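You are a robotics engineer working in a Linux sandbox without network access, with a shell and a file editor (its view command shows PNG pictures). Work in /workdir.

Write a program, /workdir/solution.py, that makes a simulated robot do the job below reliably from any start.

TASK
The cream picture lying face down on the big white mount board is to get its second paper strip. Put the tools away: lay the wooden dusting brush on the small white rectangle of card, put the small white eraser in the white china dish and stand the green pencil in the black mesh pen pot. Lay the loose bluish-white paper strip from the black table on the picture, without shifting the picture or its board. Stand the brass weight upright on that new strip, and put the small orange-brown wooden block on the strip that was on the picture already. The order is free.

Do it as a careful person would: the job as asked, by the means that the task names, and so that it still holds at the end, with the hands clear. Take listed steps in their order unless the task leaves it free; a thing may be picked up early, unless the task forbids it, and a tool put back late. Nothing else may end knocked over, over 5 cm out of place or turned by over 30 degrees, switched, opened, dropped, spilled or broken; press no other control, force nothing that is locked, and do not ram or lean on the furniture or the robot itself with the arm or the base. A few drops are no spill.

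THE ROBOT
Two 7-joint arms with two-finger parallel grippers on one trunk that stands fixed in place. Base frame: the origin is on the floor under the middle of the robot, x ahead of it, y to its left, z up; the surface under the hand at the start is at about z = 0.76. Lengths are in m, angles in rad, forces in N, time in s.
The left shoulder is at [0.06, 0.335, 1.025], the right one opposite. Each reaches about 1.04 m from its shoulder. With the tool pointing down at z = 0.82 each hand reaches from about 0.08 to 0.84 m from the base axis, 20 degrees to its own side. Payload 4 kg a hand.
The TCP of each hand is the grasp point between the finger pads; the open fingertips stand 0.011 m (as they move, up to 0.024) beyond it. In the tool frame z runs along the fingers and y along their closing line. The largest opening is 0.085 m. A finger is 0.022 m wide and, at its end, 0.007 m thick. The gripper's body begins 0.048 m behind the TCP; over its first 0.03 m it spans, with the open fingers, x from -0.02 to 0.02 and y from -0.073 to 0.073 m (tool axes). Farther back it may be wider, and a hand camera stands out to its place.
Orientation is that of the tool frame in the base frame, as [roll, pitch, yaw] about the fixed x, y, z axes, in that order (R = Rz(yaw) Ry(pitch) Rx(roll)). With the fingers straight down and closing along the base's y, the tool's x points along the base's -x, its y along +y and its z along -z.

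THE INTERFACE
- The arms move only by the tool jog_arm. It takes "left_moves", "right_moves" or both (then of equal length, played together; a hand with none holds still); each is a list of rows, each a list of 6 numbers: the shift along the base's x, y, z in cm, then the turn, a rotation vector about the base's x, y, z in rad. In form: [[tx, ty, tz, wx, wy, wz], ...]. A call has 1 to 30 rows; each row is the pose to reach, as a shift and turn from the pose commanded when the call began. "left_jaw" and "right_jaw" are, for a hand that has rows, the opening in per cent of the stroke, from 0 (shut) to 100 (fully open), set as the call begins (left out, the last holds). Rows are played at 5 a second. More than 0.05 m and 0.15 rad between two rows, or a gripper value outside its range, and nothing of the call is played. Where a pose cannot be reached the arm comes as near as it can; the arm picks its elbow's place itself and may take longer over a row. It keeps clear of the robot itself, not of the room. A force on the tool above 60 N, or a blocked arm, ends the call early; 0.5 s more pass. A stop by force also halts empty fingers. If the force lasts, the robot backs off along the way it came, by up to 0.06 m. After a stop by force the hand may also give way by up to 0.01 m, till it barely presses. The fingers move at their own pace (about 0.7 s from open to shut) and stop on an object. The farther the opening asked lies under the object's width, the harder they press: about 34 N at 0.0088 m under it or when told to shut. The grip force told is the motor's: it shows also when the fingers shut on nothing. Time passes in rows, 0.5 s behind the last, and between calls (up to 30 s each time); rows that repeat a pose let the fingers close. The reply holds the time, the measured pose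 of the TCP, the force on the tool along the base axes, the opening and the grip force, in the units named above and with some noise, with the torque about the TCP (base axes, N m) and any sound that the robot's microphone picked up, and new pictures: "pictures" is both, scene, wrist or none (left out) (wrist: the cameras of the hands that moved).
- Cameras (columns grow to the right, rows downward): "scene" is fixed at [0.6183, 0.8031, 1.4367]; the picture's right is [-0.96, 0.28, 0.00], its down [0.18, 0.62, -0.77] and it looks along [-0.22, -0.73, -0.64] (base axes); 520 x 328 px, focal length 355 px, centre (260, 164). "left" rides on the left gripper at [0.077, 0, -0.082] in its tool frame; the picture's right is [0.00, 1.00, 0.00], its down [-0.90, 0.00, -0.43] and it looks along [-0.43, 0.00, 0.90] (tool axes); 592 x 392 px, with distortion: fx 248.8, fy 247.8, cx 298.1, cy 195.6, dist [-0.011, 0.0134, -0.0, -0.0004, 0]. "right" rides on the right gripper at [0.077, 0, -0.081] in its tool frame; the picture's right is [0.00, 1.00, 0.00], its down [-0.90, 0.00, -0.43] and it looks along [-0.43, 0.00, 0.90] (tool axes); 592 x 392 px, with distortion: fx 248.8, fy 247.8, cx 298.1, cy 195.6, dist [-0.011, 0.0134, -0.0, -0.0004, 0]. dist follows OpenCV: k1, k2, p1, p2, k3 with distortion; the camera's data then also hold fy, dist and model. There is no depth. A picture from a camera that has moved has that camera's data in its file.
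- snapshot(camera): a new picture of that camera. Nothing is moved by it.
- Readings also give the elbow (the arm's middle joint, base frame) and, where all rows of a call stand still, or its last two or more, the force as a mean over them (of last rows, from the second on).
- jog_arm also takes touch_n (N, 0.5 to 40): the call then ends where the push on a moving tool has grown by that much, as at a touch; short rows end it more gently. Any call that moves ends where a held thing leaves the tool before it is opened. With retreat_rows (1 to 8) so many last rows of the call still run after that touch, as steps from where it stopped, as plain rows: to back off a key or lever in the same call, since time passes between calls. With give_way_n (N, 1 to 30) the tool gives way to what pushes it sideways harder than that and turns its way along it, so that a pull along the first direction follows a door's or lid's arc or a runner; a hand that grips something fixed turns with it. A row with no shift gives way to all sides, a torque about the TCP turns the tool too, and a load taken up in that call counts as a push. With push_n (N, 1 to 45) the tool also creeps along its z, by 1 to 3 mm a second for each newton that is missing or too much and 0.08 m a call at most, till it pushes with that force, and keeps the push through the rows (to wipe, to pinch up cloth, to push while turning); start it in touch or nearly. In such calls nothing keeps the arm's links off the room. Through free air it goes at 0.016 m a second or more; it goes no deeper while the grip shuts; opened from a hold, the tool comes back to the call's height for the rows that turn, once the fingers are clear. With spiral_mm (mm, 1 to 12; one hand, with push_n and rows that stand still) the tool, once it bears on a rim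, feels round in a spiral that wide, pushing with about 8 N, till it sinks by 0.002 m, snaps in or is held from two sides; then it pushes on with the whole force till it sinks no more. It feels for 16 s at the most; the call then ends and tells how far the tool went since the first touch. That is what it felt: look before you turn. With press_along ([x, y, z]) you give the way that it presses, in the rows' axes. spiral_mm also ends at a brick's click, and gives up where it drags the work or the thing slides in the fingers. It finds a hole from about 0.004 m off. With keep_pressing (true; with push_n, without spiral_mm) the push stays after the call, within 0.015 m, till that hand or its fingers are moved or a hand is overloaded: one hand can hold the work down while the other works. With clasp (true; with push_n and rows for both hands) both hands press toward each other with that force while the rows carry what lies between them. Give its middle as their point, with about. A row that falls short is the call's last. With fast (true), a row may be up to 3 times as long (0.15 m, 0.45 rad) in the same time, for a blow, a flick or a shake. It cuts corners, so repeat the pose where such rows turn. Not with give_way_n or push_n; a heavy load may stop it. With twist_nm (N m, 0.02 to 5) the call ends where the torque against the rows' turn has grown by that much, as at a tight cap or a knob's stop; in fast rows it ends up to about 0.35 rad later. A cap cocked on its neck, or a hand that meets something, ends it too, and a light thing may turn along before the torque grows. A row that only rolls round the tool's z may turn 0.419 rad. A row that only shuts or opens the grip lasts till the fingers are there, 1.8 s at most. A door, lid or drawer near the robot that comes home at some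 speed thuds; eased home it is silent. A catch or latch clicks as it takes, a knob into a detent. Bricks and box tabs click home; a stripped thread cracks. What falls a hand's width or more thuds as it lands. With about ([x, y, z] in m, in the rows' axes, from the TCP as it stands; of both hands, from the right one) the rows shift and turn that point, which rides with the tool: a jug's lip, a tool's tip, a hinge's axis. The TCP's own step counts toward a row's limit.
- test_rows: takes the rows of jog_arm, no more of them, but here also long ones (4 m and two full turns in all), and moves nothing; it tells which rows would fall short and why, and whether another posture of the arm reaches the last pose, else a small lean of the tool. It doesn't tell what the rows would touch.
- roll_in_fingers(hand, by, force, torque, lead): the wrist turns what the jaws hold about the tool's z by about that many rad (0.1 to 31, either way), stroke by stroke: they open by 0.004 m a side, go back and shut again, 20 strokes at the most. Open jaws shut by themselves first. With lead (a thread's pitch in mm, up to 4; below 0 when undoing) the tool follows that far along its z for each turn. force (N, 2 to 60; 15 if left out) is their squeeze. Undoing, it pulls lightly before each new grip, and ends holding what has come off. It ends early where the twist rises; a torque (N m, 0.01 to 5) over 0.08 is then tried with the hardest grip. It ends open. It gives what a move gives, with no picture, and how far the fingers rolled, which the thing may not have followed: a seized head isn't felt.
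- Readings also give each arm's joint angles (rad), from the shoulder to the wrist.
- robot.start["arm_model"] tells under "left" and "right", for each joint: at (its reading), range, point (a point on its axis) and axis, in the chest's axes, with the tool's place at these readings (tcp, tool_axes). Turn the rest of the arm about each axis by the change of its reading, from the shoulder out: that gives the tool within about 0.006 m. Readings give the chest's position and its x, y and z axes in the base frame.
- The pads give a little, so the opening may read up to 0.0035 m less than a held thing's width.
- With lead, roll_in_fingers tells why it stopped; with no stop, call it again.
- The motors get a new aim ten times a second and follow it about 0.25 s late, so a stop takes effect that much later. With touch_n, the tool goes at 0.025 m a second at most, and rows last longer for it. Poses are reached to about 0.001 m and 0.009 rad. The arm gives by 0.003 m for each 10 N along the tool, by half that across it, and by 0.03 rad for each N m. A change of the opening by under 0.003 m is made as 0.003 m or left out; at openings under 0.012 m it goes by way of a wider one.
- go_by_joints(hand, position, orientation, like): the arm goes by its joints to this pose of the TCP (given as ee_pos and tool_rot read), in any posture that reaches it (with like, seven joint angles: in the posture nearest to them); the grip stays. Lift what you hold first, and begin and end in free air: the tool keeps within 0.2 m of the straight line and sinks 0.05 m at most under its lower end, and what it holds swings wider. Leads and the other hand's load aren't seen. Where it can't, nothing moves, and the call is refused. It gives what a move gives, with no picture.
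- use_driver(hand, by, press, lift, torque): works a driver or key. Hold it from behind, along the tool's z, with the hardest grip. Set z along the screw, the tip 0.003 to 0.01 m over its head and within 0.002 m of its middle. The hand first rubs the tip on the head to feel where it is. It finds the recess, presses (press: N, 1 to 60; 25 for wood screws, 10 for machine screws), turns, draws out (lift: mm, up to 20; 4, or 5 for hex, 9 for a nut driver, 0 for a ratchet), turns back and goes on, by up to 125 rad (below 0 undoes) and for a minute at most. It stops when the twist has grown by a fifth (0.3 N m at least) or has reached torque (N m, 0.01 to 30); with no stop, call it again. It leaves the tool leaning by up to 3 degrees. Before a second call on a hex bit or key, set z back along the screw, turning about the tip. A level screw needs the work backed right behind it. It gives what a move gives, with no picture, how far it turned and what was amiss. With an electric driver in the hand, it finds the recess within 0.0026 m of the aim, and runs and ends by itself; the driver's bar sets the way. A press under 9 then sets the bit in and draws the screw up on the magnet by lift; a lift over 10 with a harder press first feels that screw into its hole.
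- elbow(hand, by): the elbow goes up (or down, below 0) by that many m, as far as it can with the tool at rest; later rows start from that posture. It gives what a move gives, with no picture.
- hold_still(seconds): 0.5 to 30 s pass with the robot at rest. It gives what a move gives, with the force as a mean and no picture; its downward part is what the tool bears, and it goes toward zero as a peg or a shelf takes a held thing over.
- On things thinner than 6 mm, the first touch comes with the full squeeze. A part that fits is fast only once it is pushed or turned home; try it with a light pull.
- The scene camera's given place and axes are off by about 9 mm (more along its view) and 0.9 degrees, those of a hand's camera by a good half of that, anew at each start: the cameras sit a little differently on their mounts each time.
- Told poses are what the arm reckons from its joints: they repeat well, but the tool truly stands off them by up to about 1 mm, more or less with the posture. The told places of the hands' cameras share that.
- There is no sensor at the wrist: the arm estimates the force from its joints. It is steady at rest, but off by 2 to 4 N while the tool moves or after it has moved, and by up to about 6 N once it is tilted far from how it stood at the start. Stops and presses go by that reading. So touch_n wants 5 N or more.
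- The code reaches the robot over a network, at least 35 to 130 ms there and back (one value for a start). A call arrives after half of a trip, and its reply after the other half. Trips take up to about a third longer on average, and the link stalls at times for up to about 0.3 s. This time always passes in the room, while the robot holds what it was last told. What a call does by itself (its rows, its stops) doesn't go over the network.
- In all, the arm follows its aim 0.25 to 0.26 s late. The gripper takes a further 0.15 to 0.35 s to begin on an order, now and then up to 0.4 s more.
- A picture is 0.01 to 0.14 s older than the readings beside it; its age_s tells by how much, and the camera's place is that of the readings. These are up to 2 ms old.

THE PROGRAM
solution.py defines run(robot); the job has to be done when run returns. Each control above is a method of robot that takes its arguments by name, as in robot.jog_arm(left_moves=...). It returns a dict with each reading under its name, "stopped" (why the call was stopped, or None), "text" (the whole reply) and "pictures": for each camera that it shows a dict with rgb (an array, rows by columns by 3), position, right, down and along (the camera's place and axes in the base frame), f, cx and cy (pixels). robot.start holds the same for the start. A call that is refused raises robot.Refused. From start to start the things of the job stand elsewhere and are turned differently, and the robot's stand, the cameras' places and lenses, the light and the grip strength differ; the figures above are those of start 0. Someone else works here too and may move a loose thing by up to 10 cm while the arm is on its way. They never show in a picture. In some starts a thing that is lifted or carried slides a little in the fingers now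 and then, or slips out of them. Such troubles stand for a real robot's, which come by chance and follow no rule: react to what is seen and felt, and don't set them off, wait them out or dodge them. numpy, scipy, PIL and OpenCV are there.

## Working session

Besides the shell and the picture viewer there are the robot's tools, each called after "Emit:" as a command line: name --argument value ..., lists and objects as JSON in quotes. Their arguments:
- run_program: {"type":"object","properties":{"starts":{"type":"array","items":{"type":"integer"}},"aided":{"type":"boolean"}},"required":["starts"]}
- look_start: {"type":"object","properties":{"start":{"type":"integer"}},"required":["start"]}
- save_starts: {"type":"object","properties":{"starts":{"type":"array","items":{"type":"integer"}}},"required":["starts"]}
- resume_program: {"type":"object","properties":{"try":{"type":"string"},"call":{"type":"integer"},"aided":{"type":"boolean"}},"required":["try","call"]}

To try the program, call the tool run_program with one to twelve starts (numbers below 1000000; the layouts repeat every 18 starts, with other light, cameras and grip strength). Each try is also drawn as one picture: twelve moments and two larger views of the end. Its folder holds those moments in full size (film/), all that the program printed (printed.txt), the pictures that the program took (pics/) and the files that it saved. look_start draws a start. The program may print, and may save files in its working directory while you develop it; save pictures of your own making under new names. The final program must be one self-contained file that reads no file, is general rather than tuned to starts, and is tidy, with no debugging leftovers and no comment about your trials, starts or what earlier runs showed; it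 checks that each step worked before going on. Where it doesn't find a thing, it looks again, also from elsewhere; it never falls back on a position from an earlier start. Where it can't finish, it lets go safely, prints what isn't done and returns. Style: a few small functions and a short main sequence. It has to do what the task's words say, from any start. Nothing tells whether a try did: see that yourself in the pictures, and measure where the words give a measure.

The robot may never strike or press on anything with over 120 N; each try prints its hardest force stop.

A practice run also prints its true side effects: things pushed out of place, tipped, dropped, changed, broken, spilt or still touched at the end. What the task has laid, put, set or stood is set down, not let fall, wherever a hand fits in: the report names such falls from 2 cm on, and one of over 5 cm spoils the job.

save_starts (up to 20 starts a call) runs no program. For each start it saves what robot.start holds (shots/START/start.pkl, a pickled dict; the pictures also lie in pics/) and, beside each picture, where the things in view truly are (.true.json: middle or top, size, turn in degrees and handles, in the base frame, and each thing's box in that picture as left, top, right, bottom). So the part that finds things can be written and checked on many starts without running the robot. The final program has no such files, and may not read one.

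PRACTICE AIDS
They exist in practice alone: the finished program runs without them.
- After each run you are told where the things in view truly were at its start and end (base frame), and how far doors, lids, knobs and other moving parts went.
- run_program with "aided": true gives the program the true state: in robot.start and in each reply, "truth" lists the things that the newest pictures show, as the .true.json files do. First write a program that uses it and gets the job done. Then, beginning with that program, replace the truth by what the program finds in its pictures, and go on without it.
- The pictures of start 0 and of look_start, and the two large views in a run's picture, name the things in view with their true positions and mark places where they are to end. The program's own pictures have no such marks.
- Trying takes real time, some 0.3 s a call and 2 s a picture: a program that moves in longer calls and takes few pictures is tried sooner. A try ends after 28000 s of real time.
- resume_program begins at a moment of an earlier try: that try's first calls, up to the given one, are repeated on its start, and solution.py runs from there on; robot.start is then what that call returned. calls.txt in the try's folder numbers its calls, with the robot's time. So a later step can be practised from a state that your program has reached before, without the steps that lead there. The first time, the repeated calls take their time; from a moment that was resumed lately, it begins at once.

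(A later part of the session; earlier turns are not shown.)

Emit:
run_program --starts '[1,2,3,4,5,6]' --aided true

```text
start 1: the program ran to its end; ended at 281 s after 131 calls; force stops 0; side effects: none; picture: runs/010_start1/film.png
truly, at the start (base frame, m): flat dusting brush middle [0.358, 0.32, 0.765], turned 0.0 degrees; mount board offcut middle [0.716, 0.282, 0.761], turned -5.0 degrees; eraser middle [0.397, 0.191, 0.767], turned -162.0 degrees; white china dish middle [0.495, -0.179, 0.781], turned -16.0 degrees; green pencil middle [0.573, 0.353, 0.764], turned -80.0 degrees; pen pot middle [0.775, 0.096, 0.809], turned 51.0 degrees; paper strip middle [0.38, -0.13, 0.76], its own corners [[0.352, 0.018, 0.76], [0.362, -0.279, 0.76], [0.408, -0.278, 0.761], [0.398, 0.019, 0.761]], 100% lying open; watercolour picture middle [0.425, 0.27, 0.761], its own corners [[0.337, 0.409, 0.762], [0.348, 0.126, 0.762], [0.512, 0.132, 0.762], [0.501, 0.415, 0.762]], 100% lying open; brass paper weight middle [0.473, -0.016, 0.782], turned 175.0 degrees; pine offcut middle [0.639, 0.03, 0.767], turned -127.0 degrees; picture's paper strip middle [0.482, 0.28, 0.762], its own corners [[0.453, 0.428, 0.763], [0.465, 0.131, 0.763], [0.512, 0.133, 0.762], [0.499, 0.43, 0.762]], 100% lying open; white mount board middle [0.426, 0.268, 0.761], turned -88.0 degrees
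truly, at the end (base frame, m): flat dusting brush middle [0.715, 0.277, 0.766], turned -96.0 degrees; mount board offcut middle [0.716, 0.282, 0.761], turned -5.0 degrees; eraser middle [0.493, -0.178, 0.771], turned 135.0 degrees; white china dish middle [0.495, -0.179, 0.781], turned -16.0 degrees; green pencil middle [0.788, 0.091, 0.833], turned 142.0 degrees; pen pot middle [0.775, 0.096, 0.809], turned 51.0 degrees; paper strip middle [0.41, 0.271, 0.761], its own corners [[0.38, 0.418, 0.762], [0.394, 0.122, 0.763], [0.441, 0.124, 0.763], [0.427, 0.42, 0.763]], 100% lying open; watercolour picture middle [0.425, 0.27, 0.761], its own corners [[0.337, 0.409, 0.762], [0.348, 0.126, 0.762], [0.512, 0.132, 0.762], [0.501, 0.415, 0.762]], 100% lying open; brass paper weight middle [0.413, 0.27, 0.783], turned -136.0 degrees; pine offcut middle [0.481, 0.278, 0.768], turned -88.0 degrees; picture's paper strip middle [0.482, 0.28, 0.762], its own corners [[0.453, 0.428, 0.763], [0.465, 0.131, 0.763], [0.512, 0.133, 0.762], [0.499, 0.43, 0.762]], 100% lying open; bone folder middle [0.375, -0.65, 0.763], turned 78.0 degrees; aluminium ruler middle [0.622, 0.533, 0.764], turned -88.0 degrees; brown backing board middle [0.65, -0.655, 0.761], turned 1.0 degrees; white mount board middle [0.426, 0.268, 0.761], turned -88.0 degrees
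truly, parts that move: near turn button turns from 0 (shut) to 90 (open) degrees: 0 at the start, 0 to 0 on the way, 0 at the end; left turn button turns from 0 (shut) to 90 (open) degrees: 0 at the start, 0 to 0 on the way, 0 at the end; right turn button turns from 0 (shut) to 90 (open) degrees: 0 at the start, 0 to 0 on the way, 0 at the end; far turn button turns from 0 (shut) to 90 (open) degrees: 0 at the start, 0 to 0 on the way, 0 at the end
281 All done.

start 2: the program ran to its end; ended at 263 s after 130 calls; force stops 0; side effects: none; picture: runs/010_start2/film.png
truly, at the start (base frame, m): flat dusting brush middle [0.358, 0.37, 0.765], turned 0.0 degrees; mount board offcut middle [0.739, 0.444, 0.761], turned 45.0 degrees; eraser middle [0.373, 0.242, 0.767], turned 78.0 degrees; white china dish middle [0.505, -0.14, 0.781], turned -90.0 degrees; green pencil middle [0.621, 0.26, 0.764], turned 71.0 degrees; pen pot middle [0.788, 0.201, 0.809], turned -114.0 degrees; paper strip middle [0.38, -0.08, 0.76], its own corners [[0.352, 0.068, 0.76], [0.362, -0.229, 0.76], [0.408, -0.228, 0.761], [0.398, 0.069, 0.761]], 100% lying open; watercolour picture middle [0.425, 0.321, 0.761], its own corners [[0.337, 0.459, 0.762], [0.348, 0.176, 0.763], [0.512, 0.182, 0.762], [0.501, 0.465, 0.762]], 100% lying open; brass paper weight middle [0.586, 0.082, 0.782], turned -68.0 degrees; pine offcut middle [0.752, 0.306, 0.767], turned 36.0 degrees; picture's paper strip middle [0.482, 0.331, 0.762], its own corners [[0.453, 0.478, 0.763], [0.465, 0.181, 0.763], [0.511, 0.183, 0.762], [0.499, 0.48, 0.762]], 100% lying open; white mount board middle [0.426, 0.318, 0.761], turned -88.0 degrees; near turn button middle [0.591, -0.183, 0.792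], turned to 0.0 degrees (shut 0.0, open 90.0)
truly, at the end (base frame, m): flat dusting brush middle [0.739, 0.445, 0.766], turned -45.0 degrees; mount board offcut middle [0.739, 0.444, 0.761], turned 45.0 degrees; eraser middle [0.503, -0.14, 0.771], turned 150.0 degrees; white china dish middle [0.505, -0.14, 0.781], turned -90.0 degrees; green pencil middle [0.803, 0.195, 0.836], turned -24.0 degrees; pen pot middle [0.788, 0.201, 0.809], turned -114.0 degrees; paper strip middle [0.407, 0.318, 0.761], its own corners [[0.38, 0.466, 0.762], [0.387, 0.169, 0.763], [0.433, 0.17, 0.763], [0.427, 0.467, 0.762]], 100% lying open; watercolour picture middle [0.425, 0.32, 0.761], its own corners [[0.337, 0.459, 0.762], [0.348, 0.176, 0.762], [0.512, 0.182, 0.762], [0.501, 0.465, 0.762]], 100% lying open; brass paper weight middle [0.408, 0.317, 0.783], turned -7.0 degrees; pine offcut middle [0.482, 0.33, 0.768], turned 92.0 degrees; picture's paper strip middle [0.482, 0.331, 0.762], its own corners [[0.452, 0.478, 0.763], [0.465, 0.181, 0.763], [0.512, 0.183, 0.762], [0.499, 0.48, 0.762]], 100% lying open; third length of tape middle [0.464, 0.642, 0.775], its own corners [[0.449, 0.651, 0.761], [0.48, 0.64, 0.761], [0.481, 0.641, 0.79], [0.45, 0.65, 0.79]], 18% lying open; bone folder middle [0.375, -0.6, 0.763], turned 78.0 degrees; opened tape roll middle [0.471, 0.664, 0.775], turned -90.0 degrees; second length of tape middle [0.492, 0.654, 0.775], its own corners [[0.481, 0.64, 0.761], [0.495, 0.673, 0.761], [0.495, 0.669, 0.79], [0.482, 0.641, 0.79]], 19% lying open; aluminium ruler middle [0.622, 0.583, 0.764], turned -88.0 degrees
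truly, parts that move: near turn button turns from 0 (shut) to 90 (open) degrees: 0 at the start, 0 to 0 on the way, 0 at the end; left turn button turns from 0 (shut) to 90 (open) degrees: 0 at the start, 0 to 0 on the way, 0 at the end; far turn button turns from 0 (shut) to 90 (open) degrees: 0 at the start, 0 to 0 on the way, 0 at the end
263 All done.

start 3: the program ran to its end; ended at 312 s after 146 calls; force stops 0; side effects: none; picture: runs/010_start3/film.png
truly, at the start (base frame, m): flat dusting brush middle [0.408, 0.27, 0.765], turned 0.0 degrees; mount board offcut middle [0.771, 0.345, 0.761], turned 5.0 degrees; eraser middle [0.431, 0.185, 0.767], turned 133.0 degrees; white china dish middle [0.53, -0.291, 0.781], turned -1.0 degrees; green pencil middle [0.739, 0.112, 0.764], turned 86.0 degrees; pen pot middle [0.857, 0.113, 0.809], turned 160.0 degrees; paper strip middle [0.43, -0.18, 0.76], its own corners [[0.402, -0.032, 0.76], [0.412, -0.329, 0.76], [0.458, -0.328, 0.761], [0.448, -0.031, 0.761]], 100% lying open; watercolour picture middle [0.475, 0.22, 0.761], its own corners [[0.387, 0.359, 0.762], [0.398, 0.076, 0.762], [0.562, 0.082, 0.762], [0.551, 0.365, 0.762]], 100% lying open; brass paper weight middle [0.535, -0.02, 0.782], turned -54.0 degrees; pine offcut middle [0.667, 0.217, 0.767], turned -117.0 degrees; picture's paper strip middle [0.532, 0.23, 0.762], its own corners [[0.503, 0.378, 0.763], [0.515, 0.081, 0.763], [0.561, 0.083, 0.762], [0.549, 0.38, 0.762]], 100% lying open; white mount board middle [0.476, 0.218, 0.761], turned -88.0 degrees; near turn button middle [0.64, -0.283, 0.792], turned to 0.0 degrees (shut 0.0, open 90.0); third length of tape middle [0.514, 0.542, 0.775], its own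 corners [[0.5, 0.551, 0.761], [0.53, 0.54, 0.761], [0.531, 0.541, 0.79], [0.5, 0.55, 0.79]], 18% lying open; opened tape roll middle [0.521, 0.564, 0.775], turned -90.0 degrees; fourth length of tape middle [0.499, 0.568, 0.775], its own corners [[0.506, 0.584, 0.761], [0.499, 0.552, 0.761], [0.5, 0.551, 0.79], [0.507, 0.584, 0.79]], 19% lying open
truly, at the end (base frame, m): flat dusting brush middle [0.772, 0.344, 0.766], turned -85.0 degrees; mount board offcut middle [0.771, 0.345, 0.761], turned 5.0 degrees; eraser middle [0.536, -0.292, 0.771], turned 0.0 degrees; white china dish middle [0.53, -0.291, 0.781], turned -1.0 degrees; green pencil middle [0.867, 0.1, 0.836], turned -46.0 degrees; pen pot middle [0.857, 0.113, 0.809], turned 160.0 degrees; paper strip middle [0.462, 0.223, 0.761], its own corners [[0.43, 0.37, 0.762], [0.447, 0.073, 0.763], [0.494, 0.076, 0.763], [0.477, 0.372, 0.763]], 100% lying open; watercolour picture middle [0.475, 0.22, 0.761], its own corners [[0.387, 0.359, 0.762], [0.398, 0.076, 0.762], [0.562, 0.082, 0.762], [0.551, 0.365, 0.762]], 100% lying open; brass paper weight middle [0.465, 0.222, 0.783], turned -21.0 degrees; pine offcut middle [0.532, 0.229, 0.768], turned 92.0 degrees; picture's paper strip middle [0.532, 0.23, 0.762], its own corners [[0.503, 0.378, 0.763], [0.515, 0.081, 0.763], [0.562, 0.083, 0.762], [0.549, 0.38, 0.762]], 100% lying open; opened tape roll middle [0.521, 0.564, 0.775], turned -90.0 degrees; bone folder middle [0.425, -0.7, 0.763], turned 78.0 degrees; aluminium ruler middle [0.672, 0.483, 0.764], turned -88.0 degrees; brown backing board middle [0.7, -0.705, 0.761], turned 1.0 degrees
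truly, parts that move: near turn button turns from 0 (shut) to 90 (open) degrees: 0 at the start, 0 to 0 on the way, 0 at the end; left turn button turns from 0 (shut) to 90 (open) degrees: 0 at the start, 0 to 0 on the way, 0 at the end; far turn button turns from 0 (shut) to 90 (open) degrees: 0 at the start, 0 to 0 on the way, 0 at the end
250 stand the pencil in the pot: the fingers did not close on the pencil
312 All done.

start 4: the program ran to its end; ended at 430 s after 208 calls; force stops 0; side effects: none; picture: runs/010_start4/film.png
truly, at the start (base frame, m): flat dusting brush middle [0.308, 0.27, 0.765], turned 0.0 degrees; mount board offcut middle [0.775, 0.299, 0.761], turned 149.0 degrees; eraser middle [0.328, 0.205, 0.767], turned 57.0 degrees; white china dish middle [0.4, -0.419, 0.781], turned 97.0 degrees; green pencil middle [0.572, 0.24, 0.764], turned 108.0 degrees; pen pot middle [0.711, 0.067, 0.809], turned -81.0 degrees; paper strip middle [0.33, -0.18, 0.76], its own corners [[0.302, -0.032, 0.76], [0.312, -0.329, 0.76], [0.358, -0.328, 0.761], [0.348, -0.031, 0.761]], 100% lying open; watercolour picture middle [0.375, 0.221, 0.761], its own corners [[0.287, 0.359, 0.762], [0.298, 0.076, 0.762], [0.462, 0.082, 0.762], [0.451, 0.365, 0.762]], 100% lying open; brass paper weight middle [0.432, -0.129, 0.782], turned 2.0 degrees; pine offcut middle [0.594, -0.012, 0.767], turned -87.0 degrees; picture's paper strip middle [0.432, 0.231, 0.762], its own corners [[0.403, 0.378, 0.763], [0.415, 0.081, 0.763], [0.461, 0.083, 0.762], [0.449, 0.38, 0.762]], 100% lying open; white mount board middle [0.376, 0.218, 0.761], turned -88.0 degrees; left turn button middle [0.653, -0.081, 0.792], turned to 0.0 degrees (shut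 0.0, open 90.0); near turn button middle [0.541, -0.283, 0.792], turned to 0.0 degrees (shut 0.0, open 90.0); filler sheet middle [0.665, -0.271, 0.785], its own corners [[0.57, -0.116, 0.785], [0.57, -0.426, 0.785], [0.76, -0.426, 0.785], [0.76, -0.116, 0.785]], 100% lying open; white window mat middle [0.665, -0.271, 0.784], turned -90.0 degrees
truly, at the end (base frame, m): flat dusting brush middle [0.776, 0.299, 0.766], turned -121.0 degrees; mount board offcut middle [0.775, 0.299, 0.761], turned 149.0 degrees; eraser middle [0.407, -0.418, 0.771], turned -15.0 degrees; white china dish middle [0.4, -0.419, 0.781], turned 97.0 degrees; green pencil middle [0.705, 0.052, 0.836], turned -104.0 degrees; pen pot middle [0.711, 0.067, 0.809], turned -81.0 degrees; paper strip middle [0.362, 0.22, 0.761], its own corners [[0.331, 0.367, 0.762], [0.346, 0.07, 0.763], [0.392, 0.073, 0.763], [0.377, 0.369, 0.763]], 100% lying open; watercolour picture middle [0.375, 0.22, 0.761], its own corners [[0.287, 0.358, 0.762], [0.299, 0.075, 0.762], [0.463, 0.082, 0.762], [0.451, 0.365, 0.762]], 100% lying open; brass paper weight middle [0.363, 0.22, 0.783], turned 7.0 degrees; pine offcut middle [0.433, 0.229, 0.768], turned -87.0 degrees; picture's paper strip middle [0.432, 0.23, 0.762], its own corners [[0.402, 0.378, 0.763], [0.416, 0.081, 0.763], [0.462, 0.083, 0.762], [0.449, 0.38, 0.762]], 100% lying open; opened tape roll middle [0.421, 0.564, 0.775], turned -90.0 degrees; third length of tape middle [0.414, 0.542, 0.775], its own corners [[0.399, 0.551, 0.761], [0.43, 0.54, 0.761], [0.431, 0.541, 0.79], [0.4, 0.55, 0.79]], 18% lying open; bone folder middle [0.325, -0.7, 0.763], turned 78.0 degrees; aluminium ruler middle [0.572, 0.483, 0.764], turned -88.0 degrees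; brown backing board middle [0.6, -0.705, 0.761], turned 1.0 degrees
truly, parts that move: left turn button turns from 0 (shut) to 90 (open) degrees: 0 at the start, 0 to 0 on the way, 0 at the end; near turn button turns from 0 (shut) to 90 (open) degrees: 0 at the start, 0 to 0 on the way, 0 at the end; right turn button turns from 0 (shut) to 90 (open) degrees: 0 at the start, 0 to 0 on the way, 0 at the end; far turn button turns from 0 (shut) to 90 (open) degrees: 0 at the start, 0 to 0 on the way, 0 at the end
122 put the eraser in the dish: no hand can take the eraser to the dish
198 put the eraser in the dish: no hand can take the eraser to the dish
215 put the eraser in the dish: no hand can take the eraser to the dish
222 put the eraser in the dish: no hand can take the eraser to the dish
228 put the eraser in the dish: no hand can take the eraser to the dish
430 Not done: put the eraser in the dish

start 5: the program ran to its end; ended at 297 s after 143 calls; force stops 0; side effects: none; picture: runs/010_start5/film.png
truly, at the start (base frame, m): flat dusting brush middle [0.358, 0.32, 0.765], turned 0.0 degrees; mount board offcut middle [0.835, 0.363, 0.761], turned 174.0 degrees; eraser middle [0.382, 0.189, 0.767], turned 80.0 degrees; white china dish middle [0.491, -0.23, 0.781], turned 79.0 degrees; green pencil middle [0.646, 0.337, 0.764], turned 71.0 degrees; pen pot middle [0.755, 0.217, 0.809], turned -142.0 degrees; paper strip middle [0.38, -0.13, 0.76], its own corners [[0.352, 0.018, 0.76], [0.362, -0.279, 0.76], [0.408, -0.278, 0.761], [0.398, 0.019, 0.761]], 100% lying open; watercolour picture middle [0.425, 0.27, 0.761], its own corners [[0.337, 0.409, 0.762], [0.348, 0.126, 0.762], [0.512, 0.132, 0.762], [0.501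, 0.415, 0.762]], 100% lying open; brass paper weight middle [0.536, -0.082, 0.782], turned -98.0 degrees; pine offcut middle [0.627, 0.11, 0.767], turned -2.0 degrees; picture's paper strip middle [0.482, 0.28, 0.762], its own corners [[0.453, 0.428, 0.763], [0.465, 0.131, 0.763], [0.512, 0.133, 0.762], [0.499, 0.43, 0.762]], 100% lying open; near turn button middle [0.591, -0.233, 0.792], turned to 0.0 degrees (shut 0.0, open 90.0); left turn button middle [0.703, -0.031, 0.792], turned to 0.0 degrees (shut 0.0, open 90.0); white mount board middle [0.426, 0.268, 0.761], turned -88.0 degrees; filler sheet middle [0.715, -0.221, 0.785], its own corners [[0.62, -0.066, 0.785], [0.62, -0.376, 0.785], [0.81, -0.376, 0.785], [0.81, -0.066, 0.785]], 100% lying open; white window mat middle [0.715, -0.221, 0.784], turned -90.0 degrees
truly, at the end (base frame, m): flat dusting brush middle [0.833, 0.362, 0.766], turned -97.0 degrees; mount board offcut middle [0.835, 0.363, 0.761], turned 174.0 degrees; eraser middle [0.49, -0.231, 0.771], turned 15.0 degrees; white china dish middle [0.491, -0.23, 0.781], turned 79.0 degrees; green pencil middle [0.769, 0.207, 0.836], turned -17.0 degrees; pen pot middle [0.755, 0.217, 0.809], turned -142.0 degrees; paper strip middle [0.411, 0.273, 0.761], its own corners [[0.382, 0.421, 0.762], [0.393, 0.124, 0.763], [0.44, 0.126, 0.763], [0.429, 0.423, 0.763]], 100% lying open; watercolour picture middle [0.425, 0.27, 0.761], its own corners [[0.337, 0.409, 0.762], [0.348, 0.126, 0.762], [0.512, 0.132, 0.762], [0.501, 0.415, 0.762]], 100% lying open; brass paper weight middle [0.412, 0.274, 0.783], turned -71.0 degrees; pine offcut middle [0.481, 0.279, 0.768], turned -88.0 degrees; picture's paper strip middle [0.482, 0.28, 0.762],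 its own corners [[0.453, 0.428, 0.763], [0.465, 0.131, 0.763], [0.512, 0.133, 0.762], [0.499, 0.43, 0.762]], 100% lying open; opened tape roll middle [0.471, 0.614, 0.775], turned -90.0 degrees; first length of tape middle [0.477, 0.633, 0.776], its own corners [[0.495, 0.623, 0.761], [0.456, 0.634, 0.764], [0.455, 0.634, 0.79], [0.495, 0.619, 0.79]], 18% lying open; second length of tape middle [0.492, 0.604, 0.775], its own corners [[0.481, 0.59, 0.761], [0.495, 0.623, 0.761], [0.496, 0.619, 0.79], [0.482, 0.591, 0.79]], 19% lying open; bone folder middle [0.375, -0.65, 0.763], turned 78.0 degrees; aluminium ruler middle [0.622, 0.533, 0.764], turned -88.0 degrees
truly, parts that move: near turn button turns from 0 (shut) to 90 (open) degrees: 0 at the start, 0 to 0 on the way, 0 at the end; left turn button turns from 0 (shut) to 90 (open) degrees: 0 at the start, 0 to 0 on the way, 0 at the end
199 stand the weight on the second strip: the weight is not where it was
297 All done.

start 6: the program ran to its end; ended at 316 s after 150 calls; force stops 0; side effects: none; picture: runs/010_start6/film.png
truly, at the start (base frame, m): flat dusting brush middle [0.308, 0.22, 0.765], turned 0.0 degrees; mount board offcut middle [0.754, 0.301, 0.761], turned -124.0 degrees; eraser middle [0.326, 0.086, 0.767], turned -142.0 degrees; white china dish middle [0.397, -0.459, 0.781], turned -175.0 degrees; green pencil middle [0.581, 0.281, 0.764], turned -79.0 degrees; pen pot middle [0.731, 0.031, 0.809], turned -120.0 degrees; paper strip middle [0.33, -0.23, 0.76], its own corners [[0.302, -0.082, 0.76], [0.312, -0.379, 0.76], [0.358, -0.378, 0.761], [0.348, -0.081, 0.761]], 100% lying open; watercolour picture middle [0.375, 0.17, 0.761], its own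 corners [[0.287, 0.309, 0.762], [0.298, 0.026, 0.762], [0.462, 0.032, 0.762], [0.451, 0.315, 0.762]], 100% lying open; brass paper weight middle [0.439, -0.179, 0.782], turned 59.0 degrees; pine offcut middle [0.568, 0.079, 0.767], turned 172.0 degrees; picture's paper strip middle [0.432, 0.18, 0.762], its own corners [[0.403, 0.328, 0.763], [0.415, 0.031, 0.763], [0.461, 0.033, 0.762], [0.449, 0.33, 0.762]], 100% lying open; white mount board middle [0.376, 0.168, 0.761], turned -88.0 degrees; aluminium ruler middle [0.572, 0.433, 0.764], turned -88.0 degrees; third length of tape middle [0.414, 0.492, 0.775], its own corners [[0.4, 0.501, 0.761], [0.43, 0.49, 0.761], [0.431, 0.491, 0.79], [0.4, 0.5, 0.79]], 18% lying open; second length of tape middle [0.442, 0.504, 0.775], its own corners [[0.431, 0.49, 0.761], [0.445, 0.523, 0.761], [0.446, 0.519, 0.79], [0.432, 0.491, 0.79]], 19% lying open
truly, at the end (base frame, m): flat dusting brush middle [0.755, 0.3, 0.766], turned -34.0 degrees; mount board offcut middle [0.754, 0.301, 0.761], turned -124.0 degrees; eraser middle [0.396, -0.458, 0.771], turned 165.0 degrees; white china dish middle [0.397, -0.459, 0.781], turned -175.0 degrees; green pencil middle [0.735, 0.018, 0.833], turned 95.0 degrees; pen pot middle [0.731, 0.031, 0.809], turned -120.0 degrees; paper strip middle [0.356, 0.174, 0.762], its own corners [[0.334, 0.322, 0.762], [0.331, 0.026, 0.762], [0.378, 0.025, 0.763], [0.38, 0.322, 0.762]], 100% lying open; watercolour picture middle [0.374, 0.17, 0.761], its own corners [[0.288, 0.309, 0.762], [0.296, 0.026, 0.762], [0.46, 0.031, 0.762], [0.452, 0.313, 0.762]], 100% lying open; brass paper weight middle [0.357, 0.175, 0.783], turned 46.0 degrees; pine offcut middle [0.432, 0.18, 0.768], turned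 93.0 degrees; picture's paper strip middle [0.431, 0.179, 0.762], its own corners [[0.403, 0.327, 0.763], [0.413, 0.03, 0.763], [0.459, 0.031, 0.762], [0.45, 0.328, 0.762]], 100% lying open; opened tape roll middle [0.421, 0.514, 0.775], turned -90.0 degrees; second length of tape middle [0.442, 0.504, 0.775], its own corners [[0.431, 0.49, 0.761], [0.445, 0.523, 0.761], [0.446, 0.519, 0.79], [0.432, 0.491, 0.79]], 19% lying open; bone folder middle [0.325, -0.75, 0.763], turned 78.0 degrees; aluminium ruler middle [0.572, 0.433, 0.764], turned -88.0 degrees; right turn button middle [0.677, -0.511, 0.792], turned to 0.0 degrees (shut 0.0, open 90.0)
truly, parts that move: near turn button turns from 0 (shut) to 90 (open) degrees: 0 at the start, 0 to 0 on the way, 0 at the end; left turn button turns from 0 (shut) to 90 (open) degrees: 0 at the start, 0 to 0 on the way, 0 at the end; right turn button turns from 0 (shut) to 90 (open) degrees: 0 at the start, 0 to 0 on the way, 0 at the end; far turn button turns from 0 (shut) to 90 (open) degrees: 0 at the start, 0 to 0 on the way, 0 at the end
115 lay the brush on the card: the brush did not get all the way
316 All done.
```

```bash
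cd /workdir; c(){ sed -E 's/ q \[[^]]*\]//' | cut -c1-170; }; echo S3; grep -B12 -A8 "PRINT stand" runs/010_start3/log.txt | c; echo S5;  grep -B6 -A6 "PRINT stand" runs/010_start5/log.txt | c; echo S6; grep -B6 -A28 "PRINT lay" runs/010_start6/log.txt | c; echo S4; grep -E "eraser|dish" runs/010_start4/log.txt | head -30 | c
```

```text
S3
 229.4 #111   locate weight moved 0.0023 score 0.79 [0.4656, 0.2208] yaw 0 err 0.6 -1.2
 229.4 #111 PLAN pencil left cost 0.88 Hold(along=0.05, width=0.0075, tips=0.0005, cost=0.0) pitch -0.13
 235.6 #112 go_by_joints l 0 {} [0.7337, 0.1664, 0.9431] w0.0853 F [-1, 0, -1] 
 235.6 #113   locate pencil moved 0.0026 score 0.63 [0.7398, 0.1115] yaw 85 err 0.8 -0.5
 237.6 #114 jog_arm l 5 {'left_jaw': 58.8} [0.7436, 0.1638, 0.8458] w0.0500 F [-2, -1, 0] 
 237.6 #115   locate pencil moved 0.0005 score 0.63 [0.74, 0.1114] yaw 86 err 1.0 -0.6
 239.3 #116 jog_arm l 1 {'left_jaw': 32.4} [0.7438, 0.1642, 0.8364] w0.0280 F [-1, 0, 1] 
 242.2 #117 jog_arm l 11 {'touch_n': 8} [0.7445, 0.1639, 0.7863] w0.0280 F [-2, -1, 0] 
 247.8 #118 jog_arm l 1 {'left_jaw': 0.0} [0.7457, 0.1636, 0.7922] w0.0000 F [-3, 0, 6] 
 247.8 #118    truth green pencil [0.739, 0.112, 0.764] -> [0.742, 0.111, 0.764] yaw 86.0 86.0 tilt 12 None
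 249.5 #119 jog_arm l 1 {'left_jaw': 32.4} [0.7457, 0.1636, 0.7919] w0.0280 F [0, 0, -1] 
 249.5 #119    truth green pencil [0.742, 0.111, 0.764] -> [0.746, 0.111, 0.764] yaw 86.0 86.0 tilt 60 None
 249.5 #119 PRINT stand the pencil in the pot: the fingers did not close on the pencil
 250.9 #120 jog_arm l 4 {} [0.7331, 0.1659, 0.9385] w0.0280 F [0, 0, 0] 
 256.6 #121 go_by_joints l 0 {} [0.7764, 0.1339, 0.9514] w0.0280 F [-1, -1, 0] 
 258.2 #122 jog_arm l 1 {'left_jaw': 100.0} [0.7766, 0.134, 0.9517] w0.0853 F [-1, -1, 0] 
 258.2 #123   locate pen pot moved 0.0007 score 0.62 [0.8559, 0.1114] yaw 0 err -1.1 -1.6
 260.0 #124 go_by_joints l 0 {} [0.6989, 0.1244, 0.965] w0.0853 F [-2, 0, 1] 
 260.0 #125   locate pencil moved 0.0063 score 0.65 [0.7462, 0.1116] yaw 86 err 0.2 0.6
 260.0 #125 PLAN pencil left cost 1.04 Hold(along=0.05, width=0.0075, tips=0.0005, cost=0.0) pitch -0.26
 266.0 #126 go_by_joints l 0 {} [0.7384, 0.1682, 0.9432] w0.0853 F [0, -1, -1] 
S5
 192.6 #93 PLAN weight left cost 0.73 Hold(along=0, width=0.05, tips=0.003, cost=0.0) pitch 0.00
 197.1 #94 go_by_joints l 0 {} [0.5336, -0.0807, 0.9419] w0.0853 F [0, -1, 2] 
 197.1 #95   locate weight moved 0.0018 score 0.82 [0.5343, -0.0819] yaw 0 err -1.7 0.1
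 198.9 #96 jog_arm l 5 {'left_jaw': 82.4} [0.5348, -0.0816, 0.8452] w0.0704 F [0, 0, 1] 
 198.9 #96    truth brass paper weight [0.536, -0.082, 0.782] -> [0.532, -0.019, 0.782] yaw -98.0 -90.0 tilt 0 None
 198.9 #97   locate weight moved 0.0631 score 0.60 [0.5307, -0.0189] yaw 0 err -1.3 0.1
 198.9 #97 PRINT stand the weight on the second strip: the weight is not where it was
 200.2 #98 jog_arm l 3 {} [0.5343, -0.0813, 0.9421] w0.0704 F [0, -1, 0] 
 203.6 #99 go_by_joints l 0 {} [0.4078, 0.2741, 0.969] w0.0704 F [0, -1, 2] 
 204.8 #100 jog_arm l 1 {'left_jaw': 100.0} [0.4083, 0.2737, 0.9692] w0.0853 F [0, -1, 2] 
 204.8 #101   locate second strip moved 0.0001 score 0.73 [0.4101, 0.2734] yaw 92 err -0.9 0.4
 207.7 #102 go_by_joints l 0 {} [0.4049, 0.583, 1.0251] w0.0853 F [0, -1, 1] 
 211.5 #103 go_by_joints r 0 {} [0.4945, -0.0426, 0.9641] w0.0847 F [2, -4, 2] 
S6
 103.3 #40   locate brush moved 0.0007 score 0.75 [0.3064, 0.2195] yaw -0 err -0.6 -0.5
 105.0 #41 jog_arm l 1 {'left_jaw': 44.7} [0.2738, 0.2198, 0.8386] w0.0383 F [0, 0, 2] 
 107.7 #42 jog_arm l 10 {'touch_n': 8} [0.2749, 0.2197, 0.7888] w0.0383 F [-2, 0, 1] 
 109.1 #43 jog_arm l 1 {'left_jaw': 0.0} [0.2749, 0.2197, 0.7898] w0.0212 F [-2, -1, 1] 
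 115.0 #44 jog_arm l 25 {} [0.7268, 0.3201, 0.817] w0.0000 F [-2, -1, 2] stopped in row 25 (left hand): the held thing left the tool; the commanded pose is now the
 115.0 #44    truth flat dusting brush [0.308, 0.22, 0.765] -> [0.73, 0.293, 0.766] yaw 0.0 -24.0 tilt 0 None
 115.0 #44 PRINT lay the brush on the card: the brush did not get all the way
 116.4 #45 jog_arm l 4 {} [0.7149, 0.3206, 0.9431] w0.0000 F [0, 0, 1] 
 119.2 #46 go_by_joints l 0 {} [0.7105, 0.3036, 0.9639] w0.0000 F [-2, 1, 2] 
 121.1 #47 jog_arm l 1 {'left_jaw': 100.0} [0.7102, 0.3034, 0.9642] w0.0853 F [-1, 2, 2] 
 121.1 #48   locate card moved 0.0004 score 0.78 [0.7542, 0.3012] yaw 146 err 0.2 0.2
 122.5 #49 go_by_joints l 0 {} [0.6828, 0.3214, 0.9643] w0.0853 F [-2, 0, 3] 
 122.5 #50   locate brush moved 0.0657 score 0.80 [0.7293, 0.2925] yaw -24 err -0.7 -0.5
 124.0 #51 go_by_joints l 0 {} [0.7107, 0.3034, 0.9645] w0.0853 F [-2, 0, 2] 
 124.0 #52   locate card moved 0.0002 score 0.79 [0.7542, 0.301] yaw 146 err 0.2 -0.0
 124.0 #52   locate brush moved 0.0003 score 0.77 [0.7293, 0.2923] yaw -24 err -0.7 -0.7
 124.0 #52 PLAN brush left cost 0.26 Hold(along=-0.035, width=0.018, tips=0.0015, cost=0.0) pitch 0.00
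 126.4 #53 go_by_joints l 0 {} [0.6976, 0.3068, 0.942] w0.0853 F [-2, 0, 2] 
 126.4 #54   locate brush moved 0.0004 score 0.81 [0.7293, 0.2925] yaw -24 err -0.7 -0.5
 128.4 #55 jog_arm l 5 {'left_jaw': 58.8} [0.6971, 0.3066, 0.8472] w0.0505 F [-4, 0, 2] 
 128.4 #56   locate brush moved 0.0002 score 0.75 [0.7292, 0.2926] yaw -24 err -0.8 -0.4
 130.1 #57 jog_arm l 1 {'left_jaw': 44.7} [0.6971, 0.3068, 0.8366] w0.0383 F [-1, -2, 3] 
 132.8 #58 jog_arm l 10 {'touch_n': 8} [0.6972, 0.3066, 0.7868] w0.0383 F [-1, -1, 2] 
 134.2 #59 jog_arm l 1 {'left_jaw': 0.0} [0.6971, 0.3065, 0.7869] w0.0212 F [-1, -1, 2] 
 135.9 #60 jog_arm l 4 {} [0.7259, 0.3211, 0.8172] w0.0212 F [0, -2, 4] 
 135.9 #60    truth flat dusting brush [0.73, 0.293, 0.766] -> [0.756, 0.301, 0.796] yaw -24.0 -34.0 tilt 1 None
 135.9 #61   locate card None [0.7542, 0.301] yaw 146 err 0.2 -0.0
 137.7 #62 jog_arm l 4 {'touch_n': 7} [0.7251, 0.3211, 0.7988] w0.0212 F [0, 0, 3] 
 137.7 #62    truth flat dusting brush [0.756, 0.301, 0.796] -> [0.755, 0.301, 0.777] yaw -34.0 -34.0 tilt 1 None
 141.3 #63 jog_arm l 20 {'touch_n': 5} [0.7246, 0.3208, 0.7869] w0.0212 F [-3, 0, 3] stopped in row 15 (left hand): the force on the tool changed by as much as was asked;
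 141.3 #63    truth flat dusting brush [0.755, 0.301, 0.777] -> [0.755, 0.3, 0.765] yaw -34.0 -34.0 tilt 0 None
 142.6 #64 jog_arm l 1 {'left_jaw': 37.6} [0.7246, 0.3208, 0.7869] w0.0319 F [-3, 0, 3] 
 143.8 #65 jog_arm l 3 {} [0.7247, 0.3209, 0.8169] w0.0319 F [-1, -2, 3] 
 145.3 #66 jog_arm l 4 {} [0.7248, 0.3207, 0.9429] w0.0319 F [-1, -1, 1] 
 147.7 #67 go_by_joints l 0 {} [0.7116, 0.3032, 0.9649] w0.0319 F [-1, -1, 3] 
S4
  47.5 #16   spot dish True score 0.66 [0.4021, -0.4195] err 2.1 -0.5
  47.5 #16   spot eraser True score 0.50 [0.3264, 0.2021] err -1.6 -2.9
  47.5 #16 PLAN eraser right cost 0.84 Hold(along=0, width=0.017, tips=0.003, cost=0.0) pitch 0.00
  69.6 #19   locate eraser moved 0.0021 score 0.46 [0.3246, 0.2012] yaw 56 err -3.4 -3.8
  71.7 #21   locate eraser moved 0.0012 score 0.43 [0.3237, 0.201] yaw 57 err -4.3 -4.0
  84.2 #25    truth eraser [0.328, 0.205, 0.767] -> [0.396, -0.323, 0.819] yaw 57.0 1.0 tilt 1 None
  85.9 #26    truth eraser [0.396, -0.323, 0.819] -> [0.408, -0.421, 0.819] yaw 1.0 -15.0 tilt 1 None
  85.9 #27   locate dish moved 0.0035 score 0.44 [0.4014, -0.4161] yaw 0 err 1.4 2.9
  87.1 #28    truth eraser [0.408, -0.421, 0.819] -> [0.407, -0.417, 0.819] yaw -15.0 -15.0 tilt 1 None
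  89.4 #29    truth eraser [0.407, -0.417, 0.819] -> [0.407, -0.419, 0.78] yaw -15.0 -15.0 tilt 1 None
  92.5 #30    truth eraser [0.407, -0.419, 0.78] -> [0.407, -0.418, 0.772] yaw -15.0 -15.0 tilt 1 None
  99.6 #36   locate dish moved 0.0014 score 0.83 [0.4001, -0.4167] yaw 0 err 0.1 2.3
  99.6 #36   locate eraser None [0.4018, -0.4166] yaw 57 err -5.2 1.4
 100.8 #38   locate eraser None [0.4018, -0.4166] yaw 57 err -5.2 1.4
 104.5 #40   locate eraser None [0.4018, -0.4166] yaw 57 err -5.2 1.4
 110.6 #42   locate eraser None [0.4018, -0.4166] yaw 57 err -5.2 1.4
 113.5 #44   spot eraser False
 115.8 #46   spot eraser False
 121.9 #49   spot eraser True score 0.33 [0.4041, 0.5914] err -2.9 1009.4
 121.9 #49 PRINT put the eraser in the dish: no hand can take the eraser to the dish
 126.9 #52   locate dish moved 0.0003 score 0.82 [0.4003, -0.4169] yaw 0 err 0.3 2.1
 131.2 #55   locate eraser None [0.4041, 0.5914] yaw 42 err -2.9 1009.4
 135.8 #57   locate eraser None [0.4041, 0.5914] yaw 42 err -2.9 1009.4
 143.8 #59   locate eraser None [0.4041, 0.5914] yaw 42 err -2.9 1009.4
 147.4 #61   spot eraser False
 149.7 #63   spot eraser False
 157.8 #66   spot eraser False
 160.0 #68   spot eraser False
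 162.8 #70   spot eraser False
 164.7 #72   spot eraser False
```

```bash
cd /workdir; c(){ sed -E 's/ q \[[^]]*\]//' | cut -c1-170; }; ls runs/010_start3; grep -E "^ *11[78]\b" runs/010_start3/calls.txt | cut -c1-400; sed -n '/#126/,$p' runs/010_start3/log.txt | c | head -22; for s in 1 2 3 4 5 6; do echo S$s; grep -A1 -B1 "_jaw': 0.0" runs/010_start$s/log.txt | grep jog_arm | grep -E "touch_n|_jaw" | c | awk '{for(i=1;i<=NF;i++) if($i ~ /^w0/) printf "%s %s %s %s| ", $1,$(i-1),$i,$(i+4)} END {print ""}'; grep -E "truth (water|picture|white mount)" runs/010_start$s/log.txt | c; done; python3 vv.py 4 0.64 010_start4 36:speck+sleeve 49:speck+sleeve 010_start3 115 113 010_start6 48 010_start2 $(grep -A3 "PLAN block" runs/010_start2/log.txt | grep -m1 locate | sed -E 's/.*#([0-9]+).*/\1/')
```

```text
calls.txt
film
film.png
log.txt
pics
printed.txt
solution.py
views.pkl
117 242.2 s jog_arm
118 247.8 s jog_arm
 266.0 #126 go_by_joints l 0 {} [0.7384, 0.1682, 0.9432] w0.0853 F [0, -1, -1] 
 266.0 #127   locate pencil moved 0.0016 score 0.62 [0.7474, 0.1107] yaw 86 err 1.4 -0.3
 268.0 #128 jog_arm l 5 {'left_jaw': 58.8} [0.7521, 0.1649, 0.848] w0.0505 F [-1, 0, 0] 
 268.0 #129   locate pencil moved 0.0009 score 0.61 [0.7467, 0.1105] yaw 86 err 0.7 -0.5
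 269.6 #130 jog_arm l 1 {'left_jaw': 32.4} [0.7507, 0.167, 0.8368] w0.0272 F [-1, 0, 0] 
 272.3 #131 jog_arm l 10 {'touch_n': 8} [0.7509, 0.1653, 0.7872] w0.0272 F [0, 0, 0] 
 273.7 #132 jog_arm l 1 {'left_jaw': 0.0} [0.7508, 0.1653, 0.7874] w0.0085 F [-1, 0, 0] 
 279.2 #133 jog_arm l 24 {} [0.8643, 0.1031, 1.0236] w0.0085 F [-3, -1, 0] 
 279.2 #133    truth green pencil [0.746, 0.111, 0.764] -> [0.866, 0.101, 0.964] yaw 86.0 -46.0 tilt 80 None
 279.2 #134   locate pen pot None [0.8559, 0.1114] yaw 0 err -1.1 -1.6
 285.0 #135 go_by_joints r 0 {} [0.6121, -0.0249, 0.9809] w0.0853 F [-1, -1, 1] 
 285.0 #136   locate pen pot moved 0.0005 score 0.44 [0.8562, 0.111] yaw 0 err -0.8 -2.0
 290.3 #137 jog_arm l 22 {'touch_n': 7} [0.8645, 0.1027, 0.9147] w0.0085 F [-1, -2, -1] 
 290.3 #137    truth green pencil [0.866, 0.101, 0.964] -> [0.866, 0.1, 0.855] yaw -46.0 -46.0 tilt 80 None
 294.2 #138 jog_arm l 20 {'touch_n': 5} [0.8644, 0.1018, 0.9039] w0.0085 F [-2, -2, 2] stopped in row 16 (left hand): the force on the tool changed by as much as was aske
 294.2 #138    truth green pencil [0.866, 0.1, 0.855] -> [0.866, 0.099, 0.845] yaw -46.0 -46.0 tilt 80 None
 295.6 #139 jog_arm l 1 {'left_jaw': 25.3} [0.8641, 0.103, 0.9039] w0.0213 F [-2, -1, 0] 
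 295.6 #139    truth green pencil [0.866, 0.099, 0.845] -> [0.867, 0.1, 0.836] yaw -46.0 -46.0 tilt 75 None
 296.9 #140 jog_arm l 3 {} [0.8635, 0.103, 0.9338] w0.0213 F [-2, -2, 0] 
 302.4 #141 go_by_joints r 0 {} [0.4011, -0.5851, 1.0246] w0.0853 F [0, 1, 2] 
 303.3 #142 jog_arm l 1 {} [0.864, 0.1029, 0.9407] w0.0213 F [-2, -1, -1] 
 306.6 #143 go_by_joints l 0 {} [0.7676, 0.1357, 1.0112] w0.0213 F [-1, 0, 0] 
S1
71.3 0.789] w0.0372 0]| 72.6 0.7891] w0.0159 1]| 109.9 0.7881] w0.0380 0]| 111.2 0.7882] w0.0212 0]| 144.2 0.7867] w0.0404 1]| 145.8 0.7872] w0.0200 2]| 205.4 0.7836] w0.0704 0]| 207.3 0.784] w0.0500 1]| 235.2 0.7848] w0.0272 1]| 236.6 0.7848] w0.0084 0]| 
S2
63.6 0.7895] w0.0371 1]| 65.0 0.7897] w0.0156 1]| 102.3 0.7871] w0.0384 2]| 103.7 0.788] w0.0211 2]| 132.6 0.788] w0.0401 1]| 134.0 0.7877] w0.0201 1]| 193.1 0.7835] w0.0704 2]| 195.0 0.7848] w0.0500 3]| 222.2 0.7842] w0.0272 2]| 223.4 0.7843] w0.0085 2]| 
S3
74.2 0.7889] w0.0372 2]| 75.7 0.789] w0.0165 1]| 108.2 0.7873] w0.0385 0]| 109.4 0.7873] w0.0213 0]| 145.8 0.788] w0.0405 -1]| 147.2 0.7881] w0.0200 -1]| 210.7 0.784] w0.0700 0]| 212.5 0.7839] w0.0493 0]| 242.2 0.7863] w0.0280 0]| 247.8 0.7922] w0.0000 6]| 272.3 0.7872] w0.0272 0]| 273.7 0.7874] w0.0085 0]| 
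S4
76.3 0.7886] w0.0372 2]| 77.5 0.789] w0.0156 2]| 248.2 0.7883] w0.0384 1]| 249.4 0.7885] w0.0207 1]| 285.0 0.7875] w0.0399 -1]| 286.4 0.7868] w0.0201 -1]| 350.6 0.7838] w0.0699 -1]| 352.5 0.7838] w0.0495 -2]| 380.9 0.7845] w0.0279 1]| 382.4 0.7844] w0.0084 1]| 
S5
74.4 0.7895] w0.0371 0]| 75.8 0.7898] w0.0160 0]| 106.5 0.7873] w0.0384 0]| 107.9 0.7875] w0.0211 0]| 141.2 0.787] w0.0405 0]| 142.6 0.7872] w0.0201 1]| 225.9 0.7834] w0.0704 1]| 227.6 0.7844] w0.0500 1]| 254.3 0.7849] w0.0272 2]| 255.6 0.7848] w0.0085 2]| 
S6
74.0 0.7895] w0.0371 0]| 75.3 0.7898] w0.0159 0]| 107.7 0.7888] w0.0383 1]| 109.1 0.7898] w0.0212 1]| 132.8 0.7868] w0.0383 2]| 134.2 0.7869] w0.0212 2]| 158.3 0.7871] w0.0403 2]| 159.5 0.7874] w0.0200 2]| 227.3 0.7838] w0.0705 0]| 229.3 0.7843] w0.0499 0]| 268.1 0.7845] w0.0281 4]| 269.4 0.785] w0.0084 4]| 
```

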